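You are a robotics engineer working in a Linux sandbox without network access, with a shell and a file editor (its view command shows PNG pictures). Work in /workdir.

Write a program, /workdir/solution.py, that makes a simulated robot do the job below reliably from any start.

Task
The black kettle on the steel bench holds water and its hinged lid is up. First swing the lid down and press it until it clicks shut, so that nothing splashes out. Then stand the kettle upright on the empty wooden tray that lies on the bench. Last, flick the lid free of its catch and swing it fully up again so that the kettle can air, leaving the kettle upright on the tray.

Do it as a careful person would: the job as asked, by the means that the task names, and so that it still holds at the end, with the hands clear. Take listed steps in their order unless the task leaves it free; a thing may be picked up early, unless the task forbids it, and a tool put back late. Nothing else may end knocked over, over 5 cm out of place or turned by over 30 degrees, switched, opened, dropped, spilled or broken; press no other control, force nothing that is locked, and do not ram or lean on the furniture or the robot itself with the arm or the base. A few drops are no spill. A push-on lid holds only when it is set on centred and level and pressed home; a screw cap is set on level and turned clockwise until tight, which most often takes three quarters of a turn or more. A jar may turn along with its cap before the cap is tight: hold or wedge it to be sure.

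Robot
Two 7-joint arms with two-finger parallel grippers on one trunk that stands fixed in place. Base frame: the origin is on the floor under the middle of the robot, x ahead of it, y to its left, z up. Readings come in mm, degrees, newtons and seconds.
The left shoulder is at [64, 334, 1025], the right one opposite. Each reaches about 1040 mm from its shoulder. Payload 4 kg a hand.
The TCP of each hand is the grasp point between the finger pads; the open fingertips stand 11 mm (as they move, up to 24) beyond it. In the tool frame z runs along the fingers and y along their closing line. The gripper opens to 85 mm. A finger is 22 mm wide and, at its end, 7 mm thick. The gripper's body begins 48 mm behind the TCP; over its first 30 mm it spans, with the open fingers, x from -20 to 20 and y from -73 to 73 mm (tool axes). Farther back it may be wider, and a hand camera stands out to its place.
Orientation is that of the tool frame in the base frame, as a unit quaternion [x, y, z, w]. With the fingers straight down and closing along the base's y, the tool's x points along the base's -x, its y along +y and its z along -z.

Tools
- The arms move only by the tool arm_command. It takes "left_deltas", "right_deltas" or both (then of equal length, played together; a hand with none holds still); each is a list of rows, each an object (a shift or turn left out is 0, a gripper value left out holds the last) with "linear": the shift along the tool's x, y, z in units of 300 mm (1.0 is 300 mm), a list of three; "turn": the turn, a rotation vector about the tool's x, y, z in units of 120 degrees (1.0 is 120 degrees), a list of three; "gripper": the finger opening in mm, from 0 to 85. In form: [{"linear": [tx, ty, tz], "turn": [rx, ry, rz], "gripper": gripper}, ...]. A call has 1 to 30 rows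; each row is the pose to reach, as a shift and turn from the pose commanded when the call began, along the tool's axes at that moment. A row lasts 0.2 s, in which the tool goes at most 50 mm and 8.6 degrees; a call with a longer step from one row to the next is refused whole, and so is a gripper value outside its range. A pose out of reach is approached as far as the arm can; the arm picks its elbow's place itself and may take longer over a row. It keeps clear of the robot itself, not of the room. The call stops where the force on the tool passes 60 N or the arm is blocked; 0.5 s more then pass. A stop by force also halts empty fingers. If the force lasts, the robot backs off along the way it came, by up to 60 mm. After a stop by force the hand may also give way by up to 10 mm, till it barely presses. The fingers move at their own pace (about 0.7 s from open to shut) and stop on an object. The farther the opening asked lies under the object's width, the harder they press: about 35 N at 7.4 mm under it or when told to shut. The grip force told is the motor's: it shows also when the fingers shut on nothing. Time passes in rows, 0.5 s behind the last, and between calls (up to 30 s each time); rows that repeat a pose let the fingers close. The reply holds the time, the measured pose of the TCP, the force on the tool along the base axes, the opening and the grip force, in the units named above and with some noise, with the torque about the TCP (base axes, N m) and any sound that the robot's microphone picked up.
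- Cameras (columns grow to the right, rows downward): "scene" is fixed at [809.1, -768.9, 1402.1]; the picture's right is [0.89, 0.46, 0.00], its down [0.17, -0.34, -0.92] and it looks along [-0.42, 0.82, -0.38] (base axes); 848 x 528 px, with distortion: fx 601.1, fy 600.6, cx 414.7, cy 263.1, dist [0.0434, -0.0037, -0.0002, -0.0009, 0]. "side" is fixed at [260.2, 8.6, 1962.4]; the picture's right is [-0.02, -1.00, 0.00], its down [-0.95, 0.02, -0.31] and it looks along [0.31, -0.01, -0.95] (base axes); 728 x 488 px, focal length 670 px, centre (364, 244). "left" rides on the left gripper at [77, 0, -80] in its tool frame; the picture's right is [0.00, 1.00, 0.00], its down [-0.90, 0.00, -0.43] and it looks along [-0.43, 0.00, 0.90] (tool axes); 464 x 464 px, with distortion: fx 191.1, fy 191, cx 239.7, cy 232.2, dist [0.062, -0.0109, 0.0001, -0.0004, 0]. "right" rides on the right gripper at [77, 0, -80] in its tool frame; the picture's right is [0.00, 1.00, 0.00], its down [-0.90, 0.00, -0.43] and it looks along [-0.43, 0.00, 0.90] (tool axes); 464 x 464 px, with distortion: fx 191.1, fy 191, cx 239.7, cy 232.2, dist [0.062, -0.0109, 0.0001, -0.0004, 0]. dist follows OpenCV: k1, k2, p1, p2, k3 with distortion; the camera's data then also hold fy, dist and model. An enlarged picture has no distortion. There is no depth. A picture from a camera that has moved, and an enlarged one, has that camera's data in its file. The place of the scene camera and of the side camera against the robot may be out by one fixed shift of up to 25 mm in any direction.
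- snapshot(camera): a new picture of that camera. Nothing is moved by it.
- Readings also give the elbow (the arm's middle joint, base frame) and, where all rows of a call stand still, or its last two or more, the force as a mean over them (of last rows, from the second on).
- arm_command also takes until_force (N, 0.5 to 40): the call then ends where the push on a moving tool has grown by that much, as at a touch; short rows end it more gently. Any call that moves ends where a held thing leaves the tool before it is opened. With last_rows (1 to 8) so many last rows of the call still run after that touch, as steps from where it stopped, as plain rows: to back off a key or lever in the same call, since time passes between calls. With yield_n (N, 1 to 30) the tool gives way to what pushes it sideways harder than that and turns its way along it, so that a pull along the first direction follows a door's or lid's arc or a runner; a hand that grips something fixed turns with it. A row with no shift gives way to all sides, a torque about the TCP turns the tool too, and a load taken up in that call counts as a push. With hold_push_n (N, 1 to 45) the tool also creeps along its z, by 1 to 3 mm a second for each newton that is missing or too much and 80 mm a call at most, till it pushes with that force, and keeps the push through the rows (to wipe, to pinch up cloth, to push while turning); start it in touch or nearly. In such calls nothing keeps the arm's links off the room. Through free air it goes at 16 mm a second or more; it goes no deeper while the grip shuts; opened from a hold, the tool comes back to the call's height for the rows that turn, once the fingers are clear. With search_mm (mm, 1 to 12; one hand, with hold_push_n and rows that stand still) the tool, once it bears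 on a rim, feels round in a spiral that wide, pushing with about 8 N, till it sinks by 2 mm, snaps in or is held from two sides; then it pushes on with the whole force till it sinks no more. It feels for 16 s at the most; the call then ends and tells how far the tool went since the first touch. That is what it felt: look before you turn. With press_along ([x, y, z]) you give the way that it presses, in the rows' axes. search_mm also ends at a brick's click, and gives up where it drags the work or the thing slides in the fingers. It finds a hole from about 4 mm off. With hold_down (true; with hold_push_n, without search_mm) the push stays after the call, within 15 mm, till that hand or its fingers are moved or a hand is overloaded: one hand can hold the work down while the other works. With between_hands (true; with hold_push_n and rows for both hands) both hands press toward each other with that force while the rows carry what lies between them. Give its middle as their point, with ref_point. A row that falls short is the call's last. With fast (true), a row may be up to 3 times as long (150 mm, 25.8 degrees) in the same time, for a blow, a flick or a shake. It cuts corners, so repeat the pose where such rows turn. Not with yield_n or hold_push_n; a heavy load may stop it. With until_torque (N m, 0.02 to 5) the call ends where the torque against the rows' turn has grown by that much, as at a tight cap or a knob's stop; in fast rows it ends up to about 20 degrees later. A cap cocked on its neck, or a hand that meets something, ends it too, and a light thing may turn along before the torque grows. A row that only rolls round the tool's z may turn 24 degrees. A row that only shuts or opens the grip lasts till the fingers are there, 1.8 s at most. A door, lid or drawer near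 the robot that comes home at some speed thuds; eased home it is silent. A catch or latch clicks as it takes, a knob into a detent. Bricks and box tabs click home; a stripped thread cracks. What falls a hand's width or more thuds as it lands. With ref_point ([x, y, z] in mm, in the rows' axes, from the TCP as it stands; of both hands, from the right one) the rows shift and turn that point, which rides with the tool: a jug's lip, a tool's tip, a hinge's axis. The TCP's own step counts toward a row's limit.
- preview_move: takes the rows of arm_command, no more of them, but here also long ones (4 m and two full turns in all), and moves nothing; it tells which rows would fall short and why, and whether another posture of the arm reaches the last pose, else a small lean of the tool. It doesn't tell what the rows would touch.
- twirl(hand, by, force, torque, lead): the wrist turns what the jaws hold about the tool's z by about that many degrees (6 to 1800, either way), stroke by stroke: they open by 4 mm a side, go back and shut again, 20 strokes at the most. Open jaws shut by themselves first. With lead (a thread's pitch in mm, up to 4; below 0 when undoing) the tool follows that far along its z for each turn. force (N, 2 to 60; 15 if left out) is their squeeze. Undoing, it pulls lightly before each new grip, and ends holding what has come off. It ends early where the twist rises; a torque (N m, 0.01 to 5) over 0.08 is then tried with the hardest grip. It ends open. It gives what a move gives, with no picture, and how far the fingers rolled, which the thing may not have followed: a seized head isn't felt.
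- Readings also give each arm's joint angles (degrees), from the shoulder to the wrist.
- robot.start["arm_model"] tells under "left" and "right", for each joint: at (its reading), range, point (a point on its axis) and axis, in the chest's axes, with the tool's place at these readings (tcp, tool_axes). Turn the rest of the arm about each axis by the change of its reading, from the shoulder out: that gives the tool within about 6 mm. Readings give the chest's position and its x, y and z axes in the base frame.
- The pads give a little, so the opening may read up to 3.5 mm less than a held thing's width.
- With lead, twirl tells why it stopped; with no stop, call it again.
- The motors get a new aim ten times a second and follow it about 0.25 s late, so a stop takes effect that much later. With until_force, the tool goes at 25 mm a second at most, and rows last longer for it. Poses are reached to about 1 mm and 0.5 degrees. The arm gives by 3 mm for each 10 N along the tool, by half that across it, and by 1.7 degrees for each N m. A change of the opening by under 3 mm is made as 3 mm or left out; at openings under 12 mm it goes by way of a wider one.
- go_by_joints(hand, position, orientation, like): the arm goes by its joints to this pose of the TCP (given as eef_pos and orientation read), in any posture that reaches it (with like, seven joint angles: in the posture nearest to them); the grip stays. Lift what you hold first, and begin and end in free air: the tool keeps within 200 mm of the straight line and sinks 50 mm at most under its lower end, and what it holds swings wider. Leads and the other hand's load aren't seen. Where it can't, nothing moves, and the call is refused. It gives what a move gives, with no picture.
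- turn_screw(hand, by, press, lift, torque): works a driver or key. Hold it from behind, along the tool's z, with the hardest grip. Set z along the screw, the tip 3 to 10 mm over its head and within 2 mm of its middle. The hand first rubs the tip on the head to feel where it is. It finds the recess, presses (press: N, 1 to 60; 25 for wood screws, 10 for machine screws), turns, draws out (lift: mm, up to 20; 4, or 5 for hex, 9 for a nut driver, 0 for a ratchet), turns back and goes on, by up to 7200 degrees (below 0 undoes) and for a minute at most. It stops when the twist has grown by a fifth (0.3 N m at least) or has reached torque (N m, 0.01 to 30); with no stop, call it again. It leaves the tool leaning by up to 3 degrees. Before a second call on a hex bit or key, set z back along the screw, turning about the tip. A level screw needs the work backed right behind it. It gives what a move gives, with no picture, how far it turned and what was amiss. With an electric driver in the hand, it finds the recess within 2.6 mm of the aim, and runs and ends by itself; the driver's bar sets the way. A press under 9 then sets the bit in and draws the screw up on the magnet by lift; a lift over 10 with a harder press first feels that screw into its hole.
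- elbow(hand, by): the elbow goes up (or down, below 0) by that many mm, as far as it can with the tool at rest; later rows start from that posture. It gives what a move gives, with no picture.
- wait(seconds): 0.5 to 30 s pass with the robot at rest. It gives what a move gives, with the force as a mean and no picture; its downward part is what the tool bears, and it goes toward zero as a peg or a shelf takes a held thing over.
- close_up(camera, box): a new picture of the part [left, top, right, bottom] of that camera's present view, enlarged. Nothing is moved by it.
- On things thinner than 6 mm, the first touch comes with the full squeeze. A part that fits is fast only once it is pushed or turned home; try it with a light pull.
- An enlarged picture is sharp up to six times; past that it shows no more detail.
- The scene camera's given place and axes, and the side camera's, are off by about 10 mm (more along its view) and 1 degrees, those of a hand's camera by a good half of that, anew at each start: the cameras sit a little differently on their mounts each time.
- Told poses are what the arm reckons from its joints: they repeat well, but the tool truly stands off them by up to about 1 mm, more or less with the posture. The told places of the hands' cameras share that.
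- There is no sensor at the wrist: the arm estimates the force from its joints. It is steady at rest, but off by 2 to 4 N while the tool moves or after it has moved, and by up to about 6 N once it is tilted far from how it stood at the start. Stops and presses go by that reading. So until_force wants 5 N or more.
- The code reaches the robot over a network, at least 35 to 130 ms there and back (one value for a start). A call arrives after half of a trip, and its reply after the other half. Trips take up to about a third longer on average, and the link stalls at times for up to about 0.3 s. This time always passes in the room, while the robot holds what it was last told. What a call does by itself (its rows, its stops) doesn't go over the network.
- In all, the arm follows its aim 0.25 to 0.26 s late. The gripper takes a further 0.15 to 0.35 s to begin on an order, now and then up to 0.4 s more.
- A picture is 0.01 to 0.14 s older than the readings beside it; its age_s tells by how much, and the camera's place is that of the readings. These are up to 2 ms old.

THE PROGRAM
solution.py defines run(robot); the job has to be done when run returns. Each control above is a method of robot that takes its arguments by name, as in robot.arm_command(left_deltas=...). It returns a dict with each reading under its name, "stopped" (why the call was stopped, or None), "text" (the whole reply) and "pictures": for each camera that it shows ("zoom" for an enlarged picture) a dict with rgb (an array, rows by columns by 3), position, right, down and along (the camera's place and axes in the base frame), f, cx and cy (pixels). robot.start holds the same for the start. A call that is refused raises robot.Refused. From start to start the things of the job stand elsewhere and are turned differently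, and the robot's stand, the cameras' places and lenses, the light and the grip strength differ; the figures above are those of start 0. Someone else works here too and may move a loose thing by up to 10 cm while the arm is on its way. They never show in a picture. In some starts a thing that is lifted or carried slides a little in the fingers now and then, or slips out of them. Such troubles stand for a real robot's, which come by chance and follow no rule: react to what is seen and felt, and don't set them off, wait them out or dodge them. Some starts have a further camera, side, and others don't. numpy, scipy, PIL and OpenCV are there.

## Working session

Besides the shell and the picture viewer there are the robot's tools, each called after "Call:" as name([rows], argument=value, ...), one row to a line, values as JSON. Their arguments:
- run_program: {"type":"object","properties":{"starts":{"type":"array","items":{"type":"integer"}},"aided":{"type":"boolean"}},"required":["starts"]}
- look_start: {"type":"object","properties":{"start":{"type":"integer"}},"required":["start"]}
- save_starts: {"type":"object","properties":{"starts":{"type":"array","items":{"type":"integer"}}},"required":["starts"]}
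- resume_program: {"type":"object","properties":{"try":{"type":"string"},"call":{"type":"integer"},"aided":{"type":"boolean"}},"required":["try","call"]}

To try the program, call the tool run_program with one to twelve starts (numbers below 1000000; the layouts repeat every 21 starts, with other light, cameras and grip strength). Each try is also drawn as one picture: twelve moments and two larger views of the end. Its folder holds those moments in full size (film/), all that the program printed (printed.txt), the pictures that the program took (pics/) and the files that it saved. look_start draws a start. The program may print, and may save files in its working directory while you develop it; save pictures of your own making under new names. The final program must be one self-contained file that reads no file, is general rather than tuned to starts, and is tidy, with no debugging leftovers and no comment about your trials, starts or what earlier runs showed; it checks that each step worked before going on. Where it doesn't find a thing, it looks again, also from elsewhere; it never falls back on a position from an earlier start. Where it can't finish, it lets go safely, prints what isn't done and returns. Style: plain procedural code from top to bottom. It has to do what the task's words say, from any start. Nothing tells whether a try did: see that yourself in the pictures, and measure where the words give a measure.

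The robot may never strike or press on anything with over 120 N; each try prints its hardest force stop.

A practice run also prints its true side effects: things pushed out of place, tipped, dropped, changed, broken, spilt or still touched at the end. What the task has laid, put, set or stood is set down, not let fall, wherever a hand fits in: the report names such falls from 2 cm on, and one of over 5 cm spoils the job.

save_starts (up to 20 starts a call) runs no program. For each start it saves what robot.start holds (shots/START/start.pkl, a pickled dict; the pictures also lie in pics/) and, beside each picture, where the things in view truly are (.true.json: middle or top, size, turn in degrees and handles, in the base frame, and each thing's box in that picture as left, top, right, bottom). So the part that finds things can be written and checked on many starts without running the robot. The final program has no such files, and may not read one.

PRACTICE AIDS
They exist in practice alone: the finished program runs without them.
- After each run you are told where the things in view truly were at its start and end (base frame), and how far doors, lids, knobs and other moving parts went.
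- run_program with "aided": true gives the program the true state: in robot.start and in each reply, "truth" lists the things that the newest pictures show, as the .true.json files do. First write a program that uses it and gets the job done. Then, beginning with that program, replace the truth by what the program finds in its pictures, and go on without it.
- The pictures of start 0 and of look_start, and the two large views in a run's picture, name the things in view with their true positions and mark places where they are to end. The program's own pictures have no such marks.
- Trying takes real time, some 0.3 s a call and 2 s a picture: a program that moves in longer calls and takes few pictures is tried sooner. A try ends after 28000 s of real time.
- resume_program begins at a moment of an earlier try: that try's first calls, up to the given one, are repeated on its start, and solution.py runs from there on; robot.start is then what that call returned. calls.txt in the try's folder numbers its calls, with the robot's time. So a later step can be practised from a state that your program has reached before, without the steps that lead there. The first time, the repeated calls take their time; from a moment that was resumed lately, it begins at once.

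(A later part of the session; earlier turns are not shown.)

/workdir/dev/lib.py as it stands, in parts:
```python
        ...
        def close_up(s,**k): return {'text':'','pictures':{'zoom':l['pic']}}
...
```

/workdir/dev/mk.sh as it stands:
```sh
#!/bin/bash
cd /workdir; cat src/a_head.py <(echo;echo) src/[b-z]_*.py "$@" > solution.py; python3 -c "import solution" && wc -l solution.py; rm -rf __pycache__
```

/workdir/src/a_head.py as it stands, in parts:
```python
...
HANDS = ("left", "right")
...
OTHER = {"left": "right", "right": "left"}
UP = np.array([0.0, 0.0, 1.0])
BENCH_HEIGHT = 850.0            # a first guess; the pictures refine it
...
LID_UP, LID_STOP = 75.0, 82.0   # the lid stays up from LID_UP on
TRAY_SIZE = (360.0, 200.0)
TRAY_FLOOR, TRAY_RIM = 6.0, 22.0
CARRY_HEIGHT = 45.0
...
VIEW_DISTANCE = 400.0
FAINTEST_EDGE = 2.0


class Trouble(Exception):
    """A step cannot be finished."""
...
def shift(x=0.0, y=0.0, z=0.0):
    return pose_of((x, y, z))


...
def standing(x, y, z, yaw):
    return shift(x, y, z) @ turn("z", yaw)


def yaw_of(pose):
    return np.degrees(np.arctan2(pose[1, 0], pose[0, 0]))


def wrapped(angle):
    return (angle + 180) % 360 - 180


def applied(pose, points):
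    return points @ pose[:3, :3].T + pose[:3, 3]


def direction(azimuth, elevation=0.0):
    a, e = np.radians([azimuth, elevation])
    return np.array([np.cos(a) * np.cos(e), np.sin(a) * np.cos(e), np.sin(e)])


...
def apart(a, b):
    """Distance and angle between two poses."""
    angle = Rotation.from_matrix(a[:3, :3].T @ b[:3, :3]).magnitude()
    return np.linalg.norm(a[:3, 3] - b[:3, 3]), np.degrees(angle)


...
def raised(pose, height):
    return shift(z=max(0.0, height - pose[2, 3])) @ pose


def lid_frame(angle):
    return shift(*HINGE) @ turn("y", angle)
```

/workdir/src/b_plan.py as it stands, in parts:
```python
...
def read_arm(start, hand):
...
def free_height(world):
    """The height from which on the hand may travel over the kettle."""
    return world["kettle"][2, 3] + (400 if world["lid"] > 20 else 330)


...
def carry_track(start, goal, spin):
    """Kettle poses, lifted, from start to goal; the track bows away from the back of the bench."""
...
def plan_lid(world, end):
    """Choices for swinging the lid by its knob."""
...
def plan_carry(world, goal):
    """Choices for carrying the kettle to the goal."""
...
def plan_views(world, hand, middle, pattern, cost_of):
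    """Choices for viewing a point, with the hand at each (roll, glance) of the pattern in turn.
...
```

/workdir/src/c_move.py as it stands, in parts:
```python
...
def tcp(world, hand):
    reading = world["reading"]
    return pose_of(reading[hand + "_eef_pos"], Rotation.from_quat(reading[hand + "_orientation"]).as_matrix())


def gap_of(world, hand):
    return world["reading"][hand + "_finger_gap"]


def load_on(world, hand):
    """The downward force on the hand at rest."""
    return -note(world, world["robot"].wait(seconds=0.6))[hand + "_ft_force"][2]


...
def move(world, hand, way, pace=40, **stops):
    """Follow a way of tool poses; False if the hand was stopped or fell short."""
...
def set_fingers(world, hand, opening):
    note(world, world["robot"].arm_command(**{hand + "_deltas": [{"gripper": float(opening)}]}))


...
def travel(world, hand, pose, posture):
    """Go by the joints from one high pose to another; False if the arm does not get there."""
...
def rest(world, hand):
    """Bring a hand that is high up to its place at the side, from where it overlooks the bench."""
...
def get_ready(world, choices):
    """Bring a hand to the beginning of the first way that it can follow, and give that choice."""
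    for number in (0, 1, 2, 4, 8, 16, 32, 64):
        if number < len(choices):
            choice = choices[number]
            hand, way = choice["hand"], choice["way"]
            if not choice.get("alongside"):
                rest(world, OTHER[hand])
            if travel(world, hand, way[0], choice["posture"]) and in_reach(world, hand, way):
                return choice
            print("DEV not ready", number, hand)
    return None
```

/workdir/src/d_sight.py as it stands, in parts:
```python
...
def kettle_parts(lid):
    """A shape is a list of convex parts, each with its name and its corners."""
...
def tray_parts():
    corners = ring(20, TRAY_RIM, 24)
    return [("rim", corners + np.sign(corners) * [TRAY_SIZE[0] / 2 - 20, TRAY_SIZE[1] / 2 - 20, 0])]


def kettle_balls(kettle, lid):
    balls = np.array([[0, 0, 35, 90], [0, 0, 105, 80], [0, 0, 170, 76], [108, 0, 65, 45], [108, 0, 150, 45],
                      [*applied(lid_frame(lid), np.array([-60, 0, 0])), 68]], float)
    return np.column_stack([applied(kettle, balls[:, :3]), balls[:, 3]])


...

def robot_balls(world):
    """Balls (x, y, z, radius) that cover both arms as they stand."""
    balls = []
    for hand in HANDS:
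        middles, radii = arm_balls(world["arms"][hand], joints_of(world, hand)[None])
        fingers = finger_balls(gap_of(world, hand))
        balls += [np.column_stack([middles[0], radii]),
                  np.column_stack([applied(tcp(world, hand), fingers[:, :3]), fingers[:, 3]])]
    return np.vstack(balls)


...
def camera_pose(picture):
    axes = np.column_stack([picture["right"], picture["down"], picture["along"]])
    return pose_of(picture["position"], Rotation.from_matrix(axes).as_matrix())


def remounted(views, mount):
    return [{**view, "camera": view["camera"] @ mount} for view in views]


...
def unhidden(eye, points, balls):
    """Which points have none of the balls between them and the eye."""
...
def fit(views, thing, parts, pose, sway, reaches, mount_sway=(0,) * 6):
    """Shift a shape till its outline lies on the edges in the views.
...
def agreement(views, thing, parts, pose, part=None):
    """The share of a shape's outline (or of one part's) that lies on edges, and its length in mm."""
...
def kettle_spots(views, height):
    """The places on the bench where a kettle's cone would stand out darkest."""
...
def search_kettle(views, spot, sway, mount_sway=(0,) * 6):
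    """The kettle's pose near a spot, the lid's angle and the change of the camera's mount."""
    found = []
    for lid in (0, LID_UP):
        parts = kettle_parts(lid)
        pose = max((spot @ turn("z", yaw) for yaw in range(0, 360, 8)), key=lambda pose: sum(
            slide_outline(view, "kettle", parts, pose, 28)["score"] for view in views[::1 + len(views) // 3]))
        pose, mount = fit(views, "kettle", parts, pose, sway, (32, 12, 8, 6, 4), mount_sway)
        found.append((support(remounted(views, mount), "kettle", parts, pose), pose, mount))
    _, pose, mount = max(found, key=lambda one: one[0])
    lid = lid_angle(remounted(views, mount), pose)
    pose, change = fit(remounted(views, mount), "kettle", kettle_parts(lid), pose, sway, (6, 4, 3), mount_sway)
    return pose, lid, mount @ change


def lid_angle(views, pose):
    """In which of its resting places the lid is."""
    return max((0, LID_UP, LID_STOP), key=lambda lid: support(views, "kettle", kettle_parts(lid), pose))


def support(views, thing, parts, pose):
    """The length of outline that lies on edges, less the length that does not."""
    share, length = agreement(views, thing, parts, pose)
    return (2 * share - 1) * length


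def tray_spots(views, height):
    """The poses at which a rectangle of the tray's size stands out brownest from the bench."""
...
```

```bash
cd /workdir; sed -i 's/corners = ring(20, TRAY_RIM, 24)/corners = ring(20, TRAY_RIM - 2, 24)/' src/d_sight.py
cat > src/e_find.py <<'E'


# ---------------------------------------------------------------- finding the things

def middle_of(world):
    return applied(world["kettle"], np.array([20.0, 0, 150 if world["lid"] else 115]))


def on_tray(world, position):
    """How far a point lies from the tray's middle, along and across it."""
    return np.abs(applied(np.linalg.inv(world["tray"]), position)[:2])


def floor_at(world, position):
    """The height of what a kettle stands on at that place."""
    inside = "tray" in world and (on_tray(world, position) < np.divide(TRAY_SIZE, 2) - 60).all()
    return world["bench"] + TRAY_FLOOR * inside


def tour(world, hand, middle, radius, pattern, cost_of):
    """Enlarged pictures of a point from close by; the hand ends high up. None are taken if it cannot get there."""
    choice = get_ready(world, plan_views(world, hand, middle, pattern, cost_of))
    views = []
    if choice:
        for stop in range(len(pattern)):
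            move(world, hand, choice["way"][1 + 3 * stop:4 + 3 * stop])
            views.append(look(world, hand, middle, radius))
        move(world, hand, choice["way"][-1:])
    return views


def lookouts(world):
    """Put the hands in one place after another to overlook the bench; yields the hands to look with."""
    for hand in HANDS:
        rest(world, hand)
    yield HANDS
    yield HANDS
    for hand, y in (("right", -250), ("left", 250), ("right", 0), ("left", -100)):
        middle = np.array([620, y, world["bench"] + 200])
        if get_ready(world, plan_views(world, hand, middle, [(0, 0)], lambda azimuth, elevation: -0.3 * elevation)):
            yield (hand,)
        rest(world, hand)


def fits_well(views, thing, parts, pose):
    share, length = agreement(views, thing, parts, pose)
    return share > 0.62 and length > 250


def find_kettle(world):
    """Search the bench for the kettle and see how its lid stands."""
    for hands in lookouts(world):
        for spot in kettle_spots([look(world, hand) for hand in hands], world["bench"]):
            spot[2, 3] = floor_at(world, spot[:3, 3])
            views = [look(world, hand, spot[:3, 3] + 150 * UP, 220) for hand in hands]
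            for some in [views] + [[view] for view in views[::-1] if len(views) > 1]:
                pose, lid, _ = search_kettle(some, spot, SLID)
                if fits_well(some, "kettle", kettle_parts(lid), pose):
                    world.update(kettle=pose, lid=lid)
                    return
    raise Trouble("no upright kettle is to be seen")


def check_kettle(world, hands, sway=SLID):
    """Look whether the kettle is about where it is thought to be, and if so, where exactly."""
    views = [look(world, hand, middle_of(world), 200) for hand in hands]
    pose, _ = fit(views, "kettle", kettle_parts(world["lid"]), world["kettle"], sway, (24, 8, 5))
    lid = lid_angle(views, pose, world["lid"])
    pose, _ = fit(views, "kettle", kettle_parts(lid), pose, sway, (6, 4, 3))
    if not fits_well(views, "kettle", kettle_parts(lid), pose):
        return False
    world.update(kettle=pose, lid=lid)
    return True


def take_stock(world):
    """Rest both arms and see how the kettle stands."""
    for hand in HANDS:
        rest(world, hand)
    if not check_kettle(world, HANDS):
        find_kettle(world)


def fit_tray(world, views, guess):
    """Find the tray's rim near the guess; True if it is there."""
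    views = [{**view, "balls": np.vstack([view["balls"], kettle_balls(world["kettle"], world["lid"])])} for view in views]
    pose, _ = fit(views, "tray", tray_parts(), guess, SLID, (28, 12, 8, 5, 3))
    share, length = agreement(views, "tray", tray_parts(), pose)
    if share < 0.75 or length < 400:
        return False
    world["tray"] = pose
    return True


def search_tray(world, hands):
    """Search what these hands' cameras see for the tray; True if it is found."""
    views = [look(world, hand) for hand in hands]
    for view in views:
        view["balls"] = np.vstack([view["balls"], kettle_balls(world["kettle"], world["lid"])])
    for spot in tray_spots(views, world["bench"]):
        nearest = min(hands, key=lambda hand: apart(tcp(world, hand), spot)[0])
        if fit_tray(world, [look(world, nearest, spot[:3, 3], 230)], spot):
            return True
    return False


def find_tray(world):
    if not any(search_tray(world, hands) for hands in lookouts(world)):
        raise Trouble("no tray is to be seen")


def calibrate(world, hand):
    """Learn how a hand's camera sits on its mount, from views of the kettle with the wrist rolled."""
    for attempt in range(4):
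        spot = shift(*world["kettle"][:3, 3])
        side = 180 + 90 * attempt
        views = tour(world, hand, spot[:3, 3] + 150 * UP, 230, [(-90, 22), (-30, -22), (30, 22), (90, -22)],
                     lambda azimuth, elevation: 0.1 * abs(elevation - 47) + 0.05 * attempt * abs(wrapped(azimuth - side)))
        if views:
            pose, lid, mount = search_kettle(views, spot, (30, 30, 1.5, 0, 0, 10), (7, 7, 7, 0.6, 0.6, 0.6))
            if all(fits_well([view], "kettle", kettle_parts(lid), pose) for view in remounted(views, mount)):
                world["mounts"][hand] = world["mounts"][hand] @ mount
                world.update(kettle=standing(*pose[:2, 3], spot[2, 3], yaw_of(pose)), lid=lid)
                return
        find_kettle(world)
    raise Trouble(f"the {hand} camera gets no clear view of the kettle")
E
cat > src/f_job.py <<'E'


# ---------------------------------------------------------------- the job

def reach_for(world, choice, grip, opening):
    """Bring the open fingers to a grip (kettle frame), looking again on the way; False if things have changed."""
    hand, planned, lid = choice["hand"], world["kettle"], world["lid"]

    def unchanged(camera, slack):
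        return check_kettle(world, [camera]) and world["lid"] == lid and apart(world["kettle"] @ grip, planned @ grip)[0] < slack

    set_fingers(world, hand, opening)
    if not unchanged(OTHER[hand], 20):
        print("DEV watcher says changed")
    world.update(kettle=planned, lid=lid)
    if not move(world, hand, choice["way"][1:3]):
        return False
    for distance, slack in ((40, 30), (0, 12)):
        if not unchanged(hand, slack):
            return False
        planned = world["kettle"]
        if not move(world, hand, [planned @ grip @ shift(z=-distance)], pace=15):
            return False
    return unchanged(hand, 6)


def back_off(world, hand, distance=70):
    """Draw a hand that holds nothing back along its fingers and raise it."""
    if tcp(world, hand)[2, 3] < world["bench"] + 395:
        back = tcp(world, hand) @ shift(z=-distance)
        move(world, hand, [back], pace=20)
        move(world, hand, [raised(back, free_height(world))])


def swing_lid(world, end):
    """Take the lid by its knob and swing it to that angle; shut, it is pressed home. True if that was done."""
    choice = get_ready(world, plan_lid(world, end))
    if not choice:
        return False
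    hand, grip = choice["hand"], choice["grip"]
    done = reach_for(world, choice, lid_frame(world["lid"]) @ grip, 50)
    if done:
        set_fingers(world, hand, 20)
        print("DEV knob gap", gap_of(world, hand), world["reading"][hand + "_grip_force"])
        done = 21 < gap_of(world, hand) < 28
    if done:
        hold = np.linalg.inv(world["kettle"] @ lid_frame(world["lid"])) @ tcp(world, hand)
        angles = np.linspace(world["lid"], end, 21)[1:]
        done = move(world, hand, [world["kettle"] @ lid_frame(angle) @ hold for angle in angles])
        world["lid"] = LID_STOP if end else 0
    if done and end == 0:
        move(world, hand, [shift(z=-12) @ tcp(world, hand)], pace=3, until_force=11)
    set_fingers(world, hand, 50)
    back_off(world, hand)
    return done


def shut_lid(world):
    for _ in range(5):
        clicks = world["clicks"]
        pressed = swing_lid(world, 0)
        take_stock(world)
        print("DEV shut", pressed, world["clicks"] - clicks, world["lid"])
        if world["lid"] == 0 and (pressed or world["clicks"] > clicks):
            return
    raise Trouble("the lid would not shut")


def open_lid(world):
    for _ in range(5):
        swing_lid(world, LID_STOP - 0.5)
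        take_stock(world)
        if world["lid"] >= LID_UP:
            return
    raise Trouble("the lid would not open")


def carry_choices(world, goal):
    """The choices for carrying the kettle to the goal after which the lid can still be opened."""
    choices = plan_carry(world, goal)
    for spin in dict.fromkeys(choice["spin"] for choice in choices):
        there = {**world, "kettle": standing(*goal, yaw_of(world["kettle"]) + spin)}
        opening = plan_lid(there, LID_STOP)
        if opening and opening[0]["cost"] < 15:
            return [choice for choice in choices if choice["spin"] == spin] + choices
    return choices


def weigh_and_look(world, hand, empty):
    """Whether the hand still bears the kettle; a picture tells how it hangs in the fingers."""
    load = load_on(world, hand) - empty
    world["kettle"] = tcp(world, hand) @ world["held"]
    seen = check_kettle(world, [hand], HELD)
    print("DEV load", round(load, 1), "gap", gap_of(world, hand), seen, apart(world["held"], np.linalg.inv(tcp(world, hand)) @ world["kettle"]))
    world["held"] = np.linalg.inv(tcp(world, hand)) @ world["kettle"]
    return load > 7


def carry_to(world, hand, poses, pace=18):
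    """Move the kettle that a hand holds through these poses."""
    done = move(world, hand, [pose @ np.linalg.inv(world["held"]) for pose in poses], pace)
    world["kettle"] = tcp(world, hand) @ world["held"]
    return done


def watch_tray(world, hand):
    """Look with the free hand where the tray lies now."""
    middle = world["tray"][:3, 3]
    rim = applied(world["tray"], outline_marks())
    balls = np.vstack([robot_balls(world, [OTHER[hand]]), kettle_balls(world["kettle"], 0)])

    def hidden(azimuth, elevation):
        return 30 * np.mean(~unhidden(middle + VIEW_DISTANCE * direction(azimuth, elevation), rim, balls))

    for choice in plan_views(world, hand, middle + 100 * UP, [(0, 0)], hidden)[:3]:
        if travel(world, hand, choice["way"][0], choice["posture"]):
            break
    return fit_tray(world, [look(world, hand, middle, 300)], world["tray"]) or search_tray(world, [hand])


def outline_marks():
    corners = tray_parts()[0][1]
    return np.linspace(corners, np.roll(corners, 1, axis=0), 8)[:, ::6].reshape(-1, 3)


def carry(world, goal):
    """Carry the kettle by its handle to the goal."""
    choice = get_ready(world, carry_choices(world, goal))
    if not choice:
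        return False
    hand, grip = choice["hand"], choice["grip"]
    print("DEV carry", hand, choice["spin"], round(choice["cost"], 1), grip[:3, 2])
    if reach_for(world, choice, grip, 70):
        empty = load_on(world, hand)
        set_fingers(world, hand, 0)
        world["held"] = np.linalg.inv(tcp(world, hand)) @ world["kettle"]
        track = carry_track(world["kettle"], goal, choice["spin"])
        carry_to(world, hand, track[:1], pace=8)
        for part in (track[1:4], track[4:]):
            if not weigh_and_look(world, hand, empty):
                break
            carry_to(world, hand, part)
        print("DEV tray seen", watch_tray(world, OTHER[hand]))
        weigh_and_look(world, hand, empty)
        place = standing(*world["tray"][:2, 3], world["bench"] + TRAY_FLOOR, yaw_of(track[-1]))
        carry_to(world, hand, [shift(z=CARRY_HEIGHT - TRAY_FLOOR) @ place])
        carry_to(world, hand, [place], pace=5)
        for _ in range(4):
            load = load_on(world, hand) - empty
            print("DEV down", round(load, 1))
            if load < 4:
                break
            move(world, hand, [shift(z=-2.5) @ tcp(world, hand)])
        world["kettle"] = place
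        set_fingers(world, hand, 70)
    back_off(world, hand, 65)
    return True


def run(robot):
    start = robot.start
    world = {"robot": robot, "reading": start, "clicks": 0, "bench": BENCH_HEIGHT, "lid": LID_UP,
             "kettle": shift(600, 0, BENCH_HEIGHT),
             "arms": {hand: read_arm(start, hand) for hand in HANDS}, "mounts": {hand: np.eye(4) for hand in HANDS}}
    world["lenses"] = {hand: {**start["pictures"][hand], "in_tool": np.linalg.inv(tcp(world, hand))
                              @ camera_pose(start["pictures"][hand])} for hand in HANDS}
    for hand in HANDS:
        move(world, hand, [raised(tcp(world, hand), world["bench"] + 385)])
    find_kettle(world)
    for hand in HANDS:
        rest(world, OTHER[hand])
        calibrate(world, hand)
    shut_lid(world)
    find_tray(world)
    for _ in range(3):
        carry(world, world["tray"][:3, 3] + TRAY_FLOOR * UP)
        take_stock(world)
        if (on_tray(world, world["kettle"][:3, 3]) < [80, 14]).all():
            break
    open_lid(world)
E
python3 - <<'E'
p='/workdir/src/c_move.py'; s=open(p).read()
s=s.replace('''            if not choice.get("alongside"):
                rest(world, OTHER[hand])
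''','''            rest(world, OTHER[hand])
''')
open(p,'w').write(s)
p='/workdir/src/d_sight.py'; s=open(p).read()
s=s.replace('''def robot_balls(world):
    """Balls (x, y, z, radius) that cover both arms as they stand."""
    balls = []
    for hand in HANDS:''','''def robot_balls(world, hands=HANDS):
    """Balls (x, y, z, radius) that cover the arms as they stand."""
    balls = []
    for hand in hands:''')
s=s.replace('''def lid_angle(views, pose):
    """In which of its resting places the lid is."""
    return max((0, LID_UP, LID_STOP), key=lambda lid: support(views, "kettle", kettle_parts(lid), pose))
''','''def lid_angle(views, pose, expected):
    """In which of its resting places the lid is; where the views hardly tell, the expected one."""
    return max((0, LID_UP, LID_STOP),
               key=lambda lid: support(views, "kettle", kettle_parts(lid), pose) + 60 * (lid == expected))
''').replace("lid = lid_angle(remounted(views, mount), pose)","lid = lid_angle(remounted(views, mount), pose, LID_UP)")
open(p,'w').write(s)
p='/workdir/src/a_head.py'; s=open(p).read()
s=s.replace("FAINTEST_EDGE = 2.0\n","FAINTEST_EDGE = 2.0\nSLID = (30, 30, 0, 0, 0, 10)\nHELD = (8, 8, 10, 5, 5, 5)\n")
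open(p,'w').write(s)
E
cat > dev/spy.py <<'E'


import pickle, sys
np.set_printoptions(precision=1,suppress=True,linewidth=200)
TR={}; LOG=[]; LAST={'n':0}
_note=note
def note(world,reply):
    LAST['n']+=1
    for t in reply.get('truth') or []:
        o=TR.get(t['name'])
        if t['name']=='wood tray': t['centre']=t['top']; t['tilt']=0
        if o and t['name'] in('kettle','wood tray') and np.abs(np.array(o['centre'])-t['centre']).max()>3 and (t['name']!='kettle' or 'held' not in world): print('   TRUTH',LAST['n'],t['name'],o['centre'],o['yaw'],'->',t['centre'],t['yaw'],t['tilt'])
        TR[t['name']]=t
    LAST['reply']=reply
    ex=[x for x in reply['text'].split('\n') if not x.startswith(('left_','right_','chest','t:','right joints','left joints','taken','every row')) and 'times;' not in x]
    if ex: print('   >>',LAST['n'],reply.get('t'),[x[:130] for x in ex])
    return _note(world,reply)
def _err(P):
    if 'kettle' not in TR: return f"at {P[:3,3]} {yaw_of(P):.0f} tilt {np.degrees(np.arccos(min(1,P[2,2]))):.1f}"
    k=TR['kettle']
    return f"err {applied(P,np.array([31.5,0,98]))-k['centre']} {wrapped(yaw_of(P)-k['yaw']):.1f} tilt {np.degrees(np.arccos(min(1,P[2,2]))):.0f}/{k['tilt']} lid {TR['kettle lid']['now']}"
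_look=look
def look(world,hand,*a):
    v=_look(world,hand,*a)
    LOG.append(dict(tag=sys._getframe(1).f_code.co_name,n=LAST['n'],hand=hand,pic=dict(LAST['reply']['pictures']['zoom']),balls=v['balls'],truth=dict(TR),tool=tcp(world,hand),mount=world['mounts'][hand],kettle=world['kettle'],lid=world['lid'],tray=world.get('tray')))
    return v
_fw=fits_well
def fits_well(views,thing,parts,pose):
    ok=_fw(views,thing,parts,pose); s,l=agreement(views,thing,parts,pose); hs,hl=agreement(views,thing,parts,pose,'handle')
    LOG[-1]['fit']=pose
    who=sys._getframe(1).f_code.co_name
    if who!='<genexpr>' or not ok: print(f"  {LAST['n']} {who[:5]} {LOG[-1]['hand'][0] if len(views)==1 else 'b'} {'ok' if ok else 'BAD'} {s:.2f}/{l} h{hs:.2f}/{hl} {_err(pose)}")
    return ok
_ft=fit_tray
def fit_tray(world,views,guess):
    ok=_ft(world,views,guess); T=world.get('tray',guess)
    print(f"  {LAST['n']} tray {LOG[-1]['hand'][0]} {ok}",(T[:2,3]-TR['wood tray']['top'][:2]) if 'wood tray' in TR else T[:2,3])
    return ok
_run=run
def run(robot):
    try: _run(robot)
    finally: pickle.dump(LOG,open('log.pkl','wb'))
E
dev/mk.sh dev/spy.py
```

```text
1121 solution.py
```

Call:
run_program(starts=[0,8], aided=true)

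```text
start 0: the program ran to its end; ended at 288 s after 198 calls; force stops 0; side effects: wood tray was pushed out of place; picture: runs/012_start0/film.png
truly, at the start (base frame, mm): kettle lid middle [622.0, -226.0, 1105.0], turned to 74.9 degrees (shut 0.0, open 82.0); kettle middle [615.0, -240.0, 948.0], turned 61.0 degrees; wood tray top [555.0, 243.0, 856.0], turned 88.0 degrees
truly, at the end (base frame, mm): kettle lid middle [598.0, 268.0, 1105.0], turned to 74.5 degrees (shut 0.0, open 82.0); kettle middle [590.0, 256.0, 948.0], turned 52.0 degrees; wood tray top [531.0, 489.0, 856.0], turned 96.0 degrees
truly, parts that move: kettle lid turns from 0 (shut) to 82 (open) degrees: 74.9 at the start, -0 to 74.9 on the way, 74.5 at the end; kettle switch turns from 0 (shut) to 14 (open) degrees: 0 at the start, 0 to 0 on the way, 0 at the end; middle bench drawer slides from 0 (shut) to 340 (open) mm: 0 at the start, 0 to 0 on the way, 0 at the end; right box clip turns from 0 (shut) to 198 (open) degrees: 197 at the start, 197 to 197 on the way, 197 at the end; left box clip turns from 0 (shut) to 198 (open) degrees: 197 at the start, 197 to 197 on the way, 197 at the end; left bench drawer slides from 0 (shut) to 340 (open) mm: 0 at the start, 0 to 0 on the way, 0 at the end
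 tilt 0/0 lid -0.0
   >> 141 227.8 ['stops so far: 1']
   >> 142 228.9 ['stops so far: 1']
   >> 144 229.8 ['stops so far: 1']
  145 check r ok 0.85/1026 h0.96/165 err [-3.6 -3.5  6. ] 0.6 tilt 0/0 lid -0.0
   >> 146 230.9 ['stops so far: 1']
  147 check l ok 0.78/588 h0.93/252 err [-6.2  1.9  6. ] -0.8 tilt 0/0 lid -0.0
   >> 148 233.3 ['stops so far: 1']
  149 check l ok 0.71/498 h0.93/177 err [-6.1  1.1  6. ] -1.3 tilt 0/0 lid -0.0
   >> 150 234.6 ['stops so far: 1']
  151 check l BAD 0.50/450 h0.87/159 err [-2.8 -2.3  6. ] 1.1 tilt 0/0 lid -0.0
   >> 152 235.6 ['stops so far: 1']
   >> 153 237.1 ['stops so far: 1']
   >> 154 238.9 ['stops so far: 1']
   >> 155 242.0 ['stops so far: 1']
   >> 156 243.1 ['stops so far: 1']
  158 check b ok 0.70/2142 h0.84/561 err [-2.   4.9  6. ] 1.1 tilt 0/0 lid -0.0
   >> 159 246.9 ['stops so far: 1']
   >> 160 248.0 ['stops so far: 1']
   >> 162 248.9 ['stops so far: 1']
  163 check r ok 0.85/1023 h0.96/159 err [-3.6 -3.1  6. ] 0.6 tilt 0/0 lid -0.0
   >> 164 250.2 ['stops so far: 1']
  165 check l ok 0.75/624 h0.93/273 err [-5.7  1.6  6. ] -0.9 tilt 0/0 lid -0.0
   >> 166 251.9 ['stops so far: 1']
  167 check l ok 0.68/513 h0.92/183 err [-5.4  0.6  6. ] -1.0 tilt 0/0 lid -0.0
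   >> 168 254.0 ['stops so far: 1']
  169 check l BAD 0.53/438 h0.82/153 err [-3.2 -2.8  6. ] 1.2 tilt 0/0 lid -0.0
   >> 170 255.0 ['stops so far: 1']
   >> 171 257.1 ['stops so far: 1']
   >> 172 258.1 ['stops so far: 1']
   >> 173 261.2 ['stops so far: 1']
   >> 174 262.3 ['stops so far: 1']
  176 check b ok 0.69/2145 h0.84/564 err [-2.   5.1  6. ] 1.1 tilt 0/0 lid -0.0
   >> 177 266.3 ['stops so far: 1']
   >> 178 267.4 ['stops so far: 1']
   >> 180 268.3 ['stops so far: 1']
  181 check r ok 0.86/1026 h0.96/162 err [-3.7 -3.6  6. ] 0.6 tilt 0/0 lid -0.0
   >> 182 269.5 ['stops so far: 1']
  183 check l ok 0.75/612 h0.92/267 err [-5.8  1.7  6. ] -0.9 tilt 0/0 lid -0.0
   >> 184 271.4 ['stops so far: 1']
  185 check l ok 0.70/507 h0.93/183 err [-5.5  1.   6. ] -1.1 tilt 0/0 lid -0.0
   >> 186 272.8 ['stops so far: 1']
  187 check l ok 0.62/444 h0.83/159 err [-2.6 -2.   6. ] 1.1 tilt 0/0 lid -0.0
   >> 188 274.9 ['stops so far: 1']
DEV knob gap 23.1 9.7
   >> 189 279.5 ['stops so far: 1']
   >> 190 281.7 ['stops so far: 1']
   >> 191 283.1 ['stops so far: 1']
   >> 192 284.7 ['stops so far: 1']
   >> 193 286.8 ['stops so far: 1']
   >> 194 287.9 ['stops so far: 1']
  196 check b ok 0.67/2523 h0.86/540 err [-2.1  4.8  6. ] 1.1 tilt 0/0 lid 74.5

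start 8: the program crashed; ended at 281 s after 194 calls; force stops 0; side effects: none; picture: runs/012_start8/film.png
truly, at the start (base frame, mm): kettle lid middle [560.0, -162.0, 1105.0], turned to 74.9 degrees (shut 0.0, open 82.0); kettle middle [545.0, -160.0, 948.0], turned -9.0 degrees; wood tray top [487.0, 271.0, 856.0], turned -106.0 degrees; kettle switch middle [553.0, -259.0, 872.0], turned to 0.0 degrees (shut 0.0, open 14.0)
truly, at the end (base frame, mm): kettle lid middle [487.0, 273.0, 1055.0], turned to -0.0 degrees (shut 0.0, open 82.0); kettle middle [511.0, 258.0, 954.0], turned -30.0 degrees; wood tray top [487.0, 271.0, 856.0], turned -106.0 degrees
truly, parts that move: kettle lid turns from 0 (shut) to 82 (open) degrees: 74.9 at the start, -0 to 74.9 on the way, -0 at the end; kettle switch turns from 0 (shut) to 14 (open) degrees: 0 at the start, 0 to 0 on the way, 0 at the end; middle bench drawer slides from 0 (shut) to 340 (open) mm: 0 at the start, 0 to 0 on the way, 0 at the end; right box clip turns from 0 (shut) to 198 (open) degrees: 197 at the start, 197 to 197 on the way, 197 at the end; left box clip turns from 0 (shut) to 198 (open) degrees: 197 at the start, 197 to 197 on the way, 197 at the end
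97/342 err [-2.5 -0.4  0. ] -0.4 tilt 0/0 lid -0.0
  111 check r ok 0.69/618 h0.95/168 err [-1.1 -0.2  0. ] 0.7 tilt 0/0 lid -0.0
  113 check r ok 0.70/489 h0.93/90 err [-2.   1.5  0. ] 0.8 tilt 0/0 lid -0.0
  115 check r BAD 0.94/204 h1.00/18 err [-2.1  1.3  0. ] 0.5 tilt 0/0 lid -0.0
  122 check b ok 0.86/2214 h0.91/846 err [-1.6 -0.1  0. ] -0.7 tilt 0/0 lid -0.0
  127 check l ok 0.89/876 h0.98/339 err [-2.5 -0.3  0. ] -0.4 tilt 0/0 lid -0.0
  129 check r ok 0.68/621 h0.93/174 err [-1.3  0.4  0. ] 0.7 tilt 0/0 lid -0.0
  131 check r ok 0.70/486 h0.97/93 err [-1.9  1.4  0. ] 0.8 tilt 0/0 lid -0.0
  133 check r BAD 0.86/222 h1.00/18 err [-2.2  1.5  0. ] 0.5 tilt 0/0 lid -0.0
  140 check b ok 0.85/2208 h0.90/843 err [-1.7  0.3  0. ] -0.7 tilt 0/0 lid -0.0
  145 check l ok 0.88/882 h0.97/339 err [-2.5 -0.3  0. ] -0.4 tilt 0/0 lid -0.0
  147 check r ok 0.72/609 h0.94/162 err [-1.4  0.5  0. ] 0.6 tilt 0/0 lid -0.0
  149 check r ok 0.67/504 h1.00/99 err [-1.8  1.1  0. ] 0.9 tilt 0/0 lid -0.0
  151 check r BAD 0.92/195 h0.00/0 err [-3.1 -0.2  0. ] -3.1 tilt 0/0 lid -0.0
  158 check b ok 0.85/2211 h0.91/843 err [-1.4  0.1  0. ] -0.7 tilt 0/0 lid -0.0
  163 check l ok 0.88/882 h0.96/342 err [-2.5 -0.4  0. ] -0.4 tilt 0/0 lid -0.0
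  165 check r ok 0.69/600 h0.94/147 err [-1.2  0.2  0. ] 0.6 tilt 0/0 lid -0.0
  167 check r ok 0.69/495 h0.97/93 err [-1.8  1.5  0. ] 0.9 tilt 0/0 lid -0.0
  169 check r BAD 0.96/201 h0.00/0 err [-3.3  0.1  0. ] -2.6 tilt 0/0 lid -0.0
  176 check b ok 0.82/2223 h0.84/855 err [-1.3  0.2  0. ] -0.8 tilt 0/0 lid -0.0
  181 check l ok 0.88/879 h0.98/342 err [-2.5 -0.3  0. ] -0.3 tilt 0/0 lid -0.0
  183 check r ok 0.70/594 h0.94/150 err [-1.2  0.   0. ] 0.8 tilt 0/0 lid -0.0
  185 check r ok 0.75/498 h1.00/93 err [-2.   1.5  0. ] 0.8 tilt 0/0 lid -0.0
  187 check r BAD 1.00/186 h1.00/6 err [-2.   0.9  0. ] 0.4 tilt 0/0 lid -0.0
  194 check b ok 0.83/2205 h0.89/843 err [-1.3  0.1  0. ] -0.7 tilt 0/0 lid -0.0
Traceback (most recent call last):
  File "solution.py", line 1120, in run
    try: _run(robot)
         ~~~~^^^^^^^
  File "solution.py", line 1079, in run
    open_lid(world)
    ~~~~~~~~^^^^^^^
  File "solution.py", line 974, in open_lid
    raise Trouble("the lid would not open")
<run_path>.Trouble: the lid would not open
```

```bash
cd /workdir; grep -v "'stops so far: 1'\]" runs/012_start0/printed.txt | cut -c1-330 | head -70; sed -n 60,100p runs/012_start0/calls.txt | tr '\n' ';'
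```

```text
  10 find_ b ok 0.66/2265 h0.54/369 err [2.2 2.9 0. ] 0.9 tilt 0/0 lid 74.9
DEV refused left it found no way there; nothing moved
DEV not ready 0 left
DEV refused left it found no way there; nothing moved
DEV not ready 1 left
  43 check r ok 0.86/1047 h0.06/51 err [-0.3  2.6  0. ] 0.1 tilt 0/0 lid 74.9
  45 check l ok 0.85/771 h0.88/126 err [1.9 4.8 0. ] -1.8 tilt 0/0 lid 74.9
  47 check l ok 0.89/564 h0.00/0 err [1.  1.4 0. ] 0.2 tilt 0/0 lid 74.9
  49 check l ok 0.97/366 h0.00/0 err [-0.2  1.7  0. ] 3.4 tilt 0/0 lid 74.9
DEV knob gap 24.1 13.0
   >> 51 94.4 ['heard: click']
  59 check b ok 0.88/1914 h0.89/441 err [0.3 1.4 0. ] -0.1 tilt 0/0 lid -0.0
DEV shut True 1 0
  62 tray l True [0.5 2. ]
DEV carry left -20 8.0 [ 0. -1.  0.]
  67 check r ok 0.88/870 h0.85/159 err [-0.5  1.1  0. ] 0.0 tilt 0/0 lid -0.0
  69 check l ok 0.77/924 h0.81/372 err [0.6 1.7 0. ] 0.4 tilt 0/0 lid -0.0
  71 check l ok 0.81/621 h0.77/297 err [1.4 1.  0. ] 0.7 tilt 0/0 lid -0.0
  73 check l ok 0.80/417 h0.74/267 err [ 1.7 -0.1  0. ] 0.8 tilt 0/0 lid -0.0
   TRUTH 75 kettle [617.0, -241.0, 948.0] 63.0 -> [620.0, -237.0, 950.0] 62.0 3
   >> 76 132.1 ['stops so far: 1', 'stopped in row 6 (left hand): the arm was blocked; the commanded pose is now the measured one']
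  78 check l ok 0.86/327 h0.86/177 err [1.  1.4 0.3] 0.2 tilt 1/2 lid -0.0
DEV load 1.4 gap 42.7 True (np.float64(13.433780498940617), np.float64(4.574151619559407))
  81 tray r True [-1.3 -0.4]
DEV tray seen True
  83 check l ok 0.85/330 h0.88/168 err [1.8 1.  0.4] 0.6 tilt 1/2 lid -0.0
DEV load 1.5 gap 42.7 True (np.float64(2.8453626595402683), np.float64(0.751952950872615))
   TRUTH 84 wood tray [555.0, 243.0, 856.0] 88.0 -> [538.0, 394.0, 856.0] 94.0 0
   TRUTH 85 wood tray [538.0, 394.0, 856.0] 94.0 -> [533.0, 483.0, 856.0] 96.0 0
DEV down -1.3
   TRUTH 88 wood tray [532.0, 483.0, 856.0] 96.0 -> [531.0, 489.0, 856.0] 96.0 0
  96 check b ok 0.70/2136 h0.83/561 err [-2.  5.  6.] 1.1 tilt 0/0 lid -0.0
DEV carry left 0 2.3 [ 0. -1.  0.]
  101 check r ok 0.85/1023 h0.96/162 err [-3.6 -3.4  6. ] 0.5 tilt 0/0 lid -0.0
  103 check l BAD 0.53/1077 h0.56/372 err [-2.8  8.   6. ] 2.3 tilt 0/0 lid -0.0
  109 check b ok 0.69/2151 h0.84/567 err [-1.9  5.   6. ] 1.0 tilt 0/0 lid -0.0
DEV carry left 0 2.3 [ 0. -1.  0.]
  114 check r ok 0.85/1020 h0.96/159 err [-3.6 -3.5  6. ] 0.6 tilt 0/0 lid -0.0
  116 check l BAD 0.57/1056 h0.62/360 err [-2.9  7.5  6. ] 2.6 tilt 0/0 lid -0.0
  122 check b ok 0.69/2145 h0.82/561 err [-1.9  4.8  6. ] 1.0 tilt 0/0 lid -0.0
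  127 check r ok 0.85/1020 h0.96/159 err [-3.7 -3.4  6. ] 0.6 tilt 0/0 lid -0.0
  129 check l ok 0.76/615 h0.93/267 err [-6.   2.2  6. ] -1.1 tilt 0/0 lid -0.0
  131 check l ok 0.66/519 h0.90/186 err [-5.6  0.8  6. ] -1.1 tilt 0/0 lid -0.0
  133 check l BAD 0.49/453 h0.81/159 err [-3.3 -2.3  6. ] 1.1 tilt 0/0 lid -0.0
  140 check b ok 0.69/2145 h0.83/564 err [-2.1  4.9  6. ] 1.1 tilt 0/0 lid -0.0
  145 check r ok 0.85/1026 h0.96/165 err [-3.6 -3.5  6. ] 0.6 tilt 0/0 lid -0.0
  147 check l ok 0.78/588 h0.93/252 err [-6.2  1.9  6. ] -0.8 tilt 0/0 lid -0.0
  149 check l ok 0.71/498 h0.93/177 err [-6.1  1.1  6. ] -1.3 tilt 0/0 lid -0.0
  151 check l BAD 0.50/450 h0.87/159 err [-2.8 -2.3  6. ] 1.1 tilt 0/0 lid -0.0
  158 check b ok 0.70/2142 h0.84/561 err [-2.   4.9  6. ] 1.1 tilt 0/0 lid -0.0
  163 check r ok 0.85/1023 h0.96/159 err [-3.6 -3.1  6. ] 0.6 tilt 0/0 lid -0.0
  165 check l ok 0.75/624 h0.93/273 err [-5.7  1.6  6. ] -0.9 tilt 0/0 lid -0.0
  167 check l ok 0.68/513 h0.92/183 err [-5.4  0.6  6. ] -1.0 tilt 0/0 lid -0.0
  169 check l BAD 0.53/438 h0.82/153 err [-3.2 -2.8  6. ] 1.2 tilt 0/0 lid -0.0
  176 check b ok 0.69/2145 h0.84/564 err [-2.   5.1  6. ] 1.1 tilt 0/0 lid -0.0
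  181 check r ok 0.86/1026 h0.96/162 err [-3.7 -3.6  6. ] 0.6 tilt 0/0 lid -0.0
  183 check l ok 0.75/612 h0.92/267 err [-5.8  1.7  6. ] -0.9 tilt 0/0 lid -0.0
  185 check l ok 0.70/507 h0.93/183 err [-5.5  1.   6. ] -1.1 tilt 0/0 lid -0.0
  187 check l ok 0.62/444 h0.83/159 err [-2.6 -2.   6. ] 1.1 tilt 0/0 lid -0.0
DEV knob gap 23.1 9.7
  196 check b ok 0.67/2523 h0.86/540 err [-2.1  4.8  6. ] 1.1 tilt 0/0 lid 74.5
60 108.3 s close_up;61 108.4 s close_up;62 108.7 s close_up;63 119.1 s go_by_joints;64 120.2 s wait;65 120.3 s preview_move;66 121.5 s arm_command;67 121.6 s close_up;68 123.5 s arm_command;69 123.5 s close_up;70 125.0 s arm_command;71 125.1 s close_up;72 126.4 s arm_command;73 126.5 s close_up;74 127.7 s wait;75 129.8 s arm_command;76 132.1 s arm_command;77 133.3 s wait;78 133.4 s close_up;79 136.9 s go_by_joints;80 138.0 s wait;81 138.1 s close_up;82 139.4 s wait;83 139.4 s close_up;84 144.5 s arm_command;85 146.1 s arm_command;86 147.9 s arm_command;87 149.1 s wait;88 151.3 s arm_command;89 152.7 s arm_command;90 154.5 s arm_command;91 166.5 s go_by_joints;92 167.6 s wait;93 170.5 s go_by_joints;94 171.6 s wait;95 171.7 s close_up;96 171.8 s close_up;97 176.6 s go_by_joints;98 177.7 s wait;99 177.8 s preview_move;100 178.6 s arm_command;
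```

View /workdir/runs/012_start0/film.png

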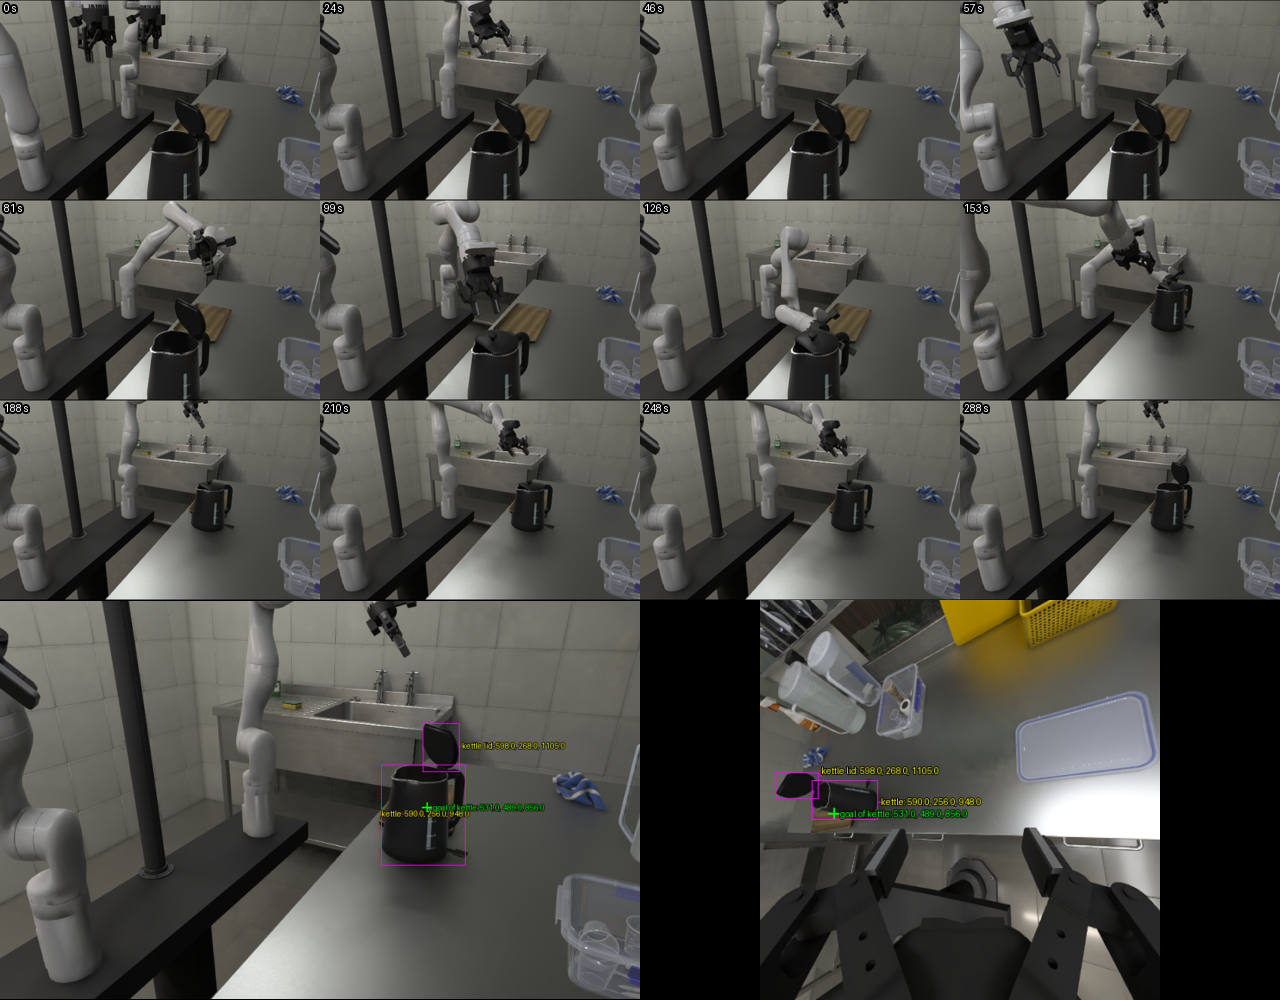

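```bash
cd /workdir; cat > dev/x1.py <<'E'


def run(robot):
    def p(tag,r):
        print(tag,r['t'],r['left_eef_pos'],r['left_ft_force'],r['left_moment'],r['left_finger_gap'],r['left_grip_force'],r['left_joint angles'],r['left_elbow'],r['stopped'])
    r=robot.wait(seconds=0.5); p('start',r)
    world={'robot':robot,'reading':r,'clicks':0}
    robot.close_up(camera='scene',box=[250,150,620,520]); robot.snapshot(camera='left'); robot.snapshot(camera='side')
    for i in range(6):
        move(world,'left',[shift(z=7.5)@tcp(world,'left')],pace=8); p('up',world['reading'])
    robot.close_up(camera='scene',box=[250,150,620,520]); robot.snapshot(camera='left')
E
dev/mk.sh dev/x1.py; ls runs/012_start0 runs/012_start0/film; grep -v "'stops so far: 1'\]" runs/012_start8/printed.txt | cut -c1-200 | head -36
```

```text
1090 solution.py
runs/012_start0:
calls.txt
film
film.png
log.pkl
pics
printed.txt
solution.py

runs/012_start0/film:
00_0s.png
01_24s.png
02_46s.png
03_57s.png
04_81s.png
05_99s.png
06_126s.png
07_153s.png
08_188s.png
09_210s.png
10_248s.png
11_288s.png
  10 find_ b BAD 0.38/2499 h0.40/1017 err [ -0.7 -14.7   0. ] 2.6 tilt 0/0 lid 74.9
  10 find_ r ok 0.78/1365 h0.91/471 err [-11.7 -11.    0. ] -1.0 tilt 0/0 lid 74.9
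   >> 27 None ['right hand would fall short: row 13, 14, 15, 16 (row 13: joint 6, 7 at its end (1 is at the shoulder); short by 2.0 mm and 94.0 de']
DEV not ready 0 right
  44 check l ok 0.91/1590 h0.97/537 err [-2.4 -1.   0. ] -0.2 tilt 0/0 lid 74.9
  46 check r ok 0.87/966 h0.91/417 err [-0.5 -0.2  0. ] -0.4 tilt 0/0 lid 74.9
  48 check r ok 0.95/591 h0.96/282 err [-1.2  0.8  0. ] -0.9 tilt 0/0 lid 74.9
  50 check r ok 0.98/375 h0.96/162 err [-2.2  1.7  0. ] -0.8 tilt 0/0 lid 74.9
DEV knob gap 23.7 7.6
   >> 52 94.6 ['heard: click']
   >> 53 96.7 ["stopped in row 5 (right hand): the force on the tool changed by as much as was asked; the commanded pose now lies on the row's lin"]
  60 check b ok 0.83/2364 h0.88/996 err [-2.5 -0.3  0. ] -0.7 tilt 0/0 lid -0.0
DEV shut True 1 0
  63 tray l True [-2.7  0.1]
DEV carry right -20 3.1 [0. 1. 0.]
  68 check l ok 0.84/1287 h0.92/540 err [-3. -0.  0.] -0.6 tilt 0/0 lid -0.0
  70 check r ok 0.78/855 h0.83/393 err [ 0.1 -0.7  0. ] 0.2 tilt 0/0 lid -0.0
  72 check r ok 0.82/645 h0.89/330 err [-0.6  1.2  0. ] -0.7 tilt 0/0 lid -0.0
  74 check r ok 0.89/450 h0.89/282 err [-0.8  1.1  0. ] -1.2 tilt 0/0 lid -0.0
  79 check r ok 0.84/366 h0.85/213 err [-0.7  1.4 -0.8] 0.0 tilt 1/1 lid -0.0
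DEV load 16.0 gap 48.1 True (np.float64(3.326275277741319), np.float64(0.6729985668158981))
  82 check r ok 0.80/369 h0.79/219 err [-0.7  1.4  0.8] -0.4 tilt 1/0 lid -0.0
DEV load 14.7 gap 48.4 True (np.float64(3.1461498176902283), np.float64(1.1640993559264987))
  86 tray l True [-3.6 -0.6]
DEV tray seen True
  88 check r ok 0.86/366 h0.86/216 err [ 0.1 -1.   0.4] -0.3 tilt 1/1 lid -0.0
DEV load 15.0 gap 48.9 True (np.float64(2.377059646320696), np.float64(0.8638375770087126))
DEV down 12.1
DEV down 6.5
DEV down 3.3
  104 check b ok 0.85/2217 h0.91/846 err [-1.6  0.1  0. ] -0.7 tilt 0/0 lid -0.0
  109 check l ok 0.88/882 h0.97/342 err [-2.5 -0.4  0. ] -0.4 tilt 0/0 lid -0.0
  111 check r ok 0.69/618 h0.95/168 err [-1.1 -0.2  0. ] 0.7 tilt 0/0 lid -0.0
  113 check r ok 0.70/489 h0.93/90 err [-2.   1.5  0. ] 0.8 tilt 0/0 lid -0.0
  115 check r BAD 0.94/204 h1.00/18 err [-2.1  1.3  0. ] 0.5 tilt 0/0 lid -0.0
  122 check b ok 0.86/2214 h0.91/846 err [-1.6 -0.1  0. ] -0.7 tilt 0/0 lid -0.0
```

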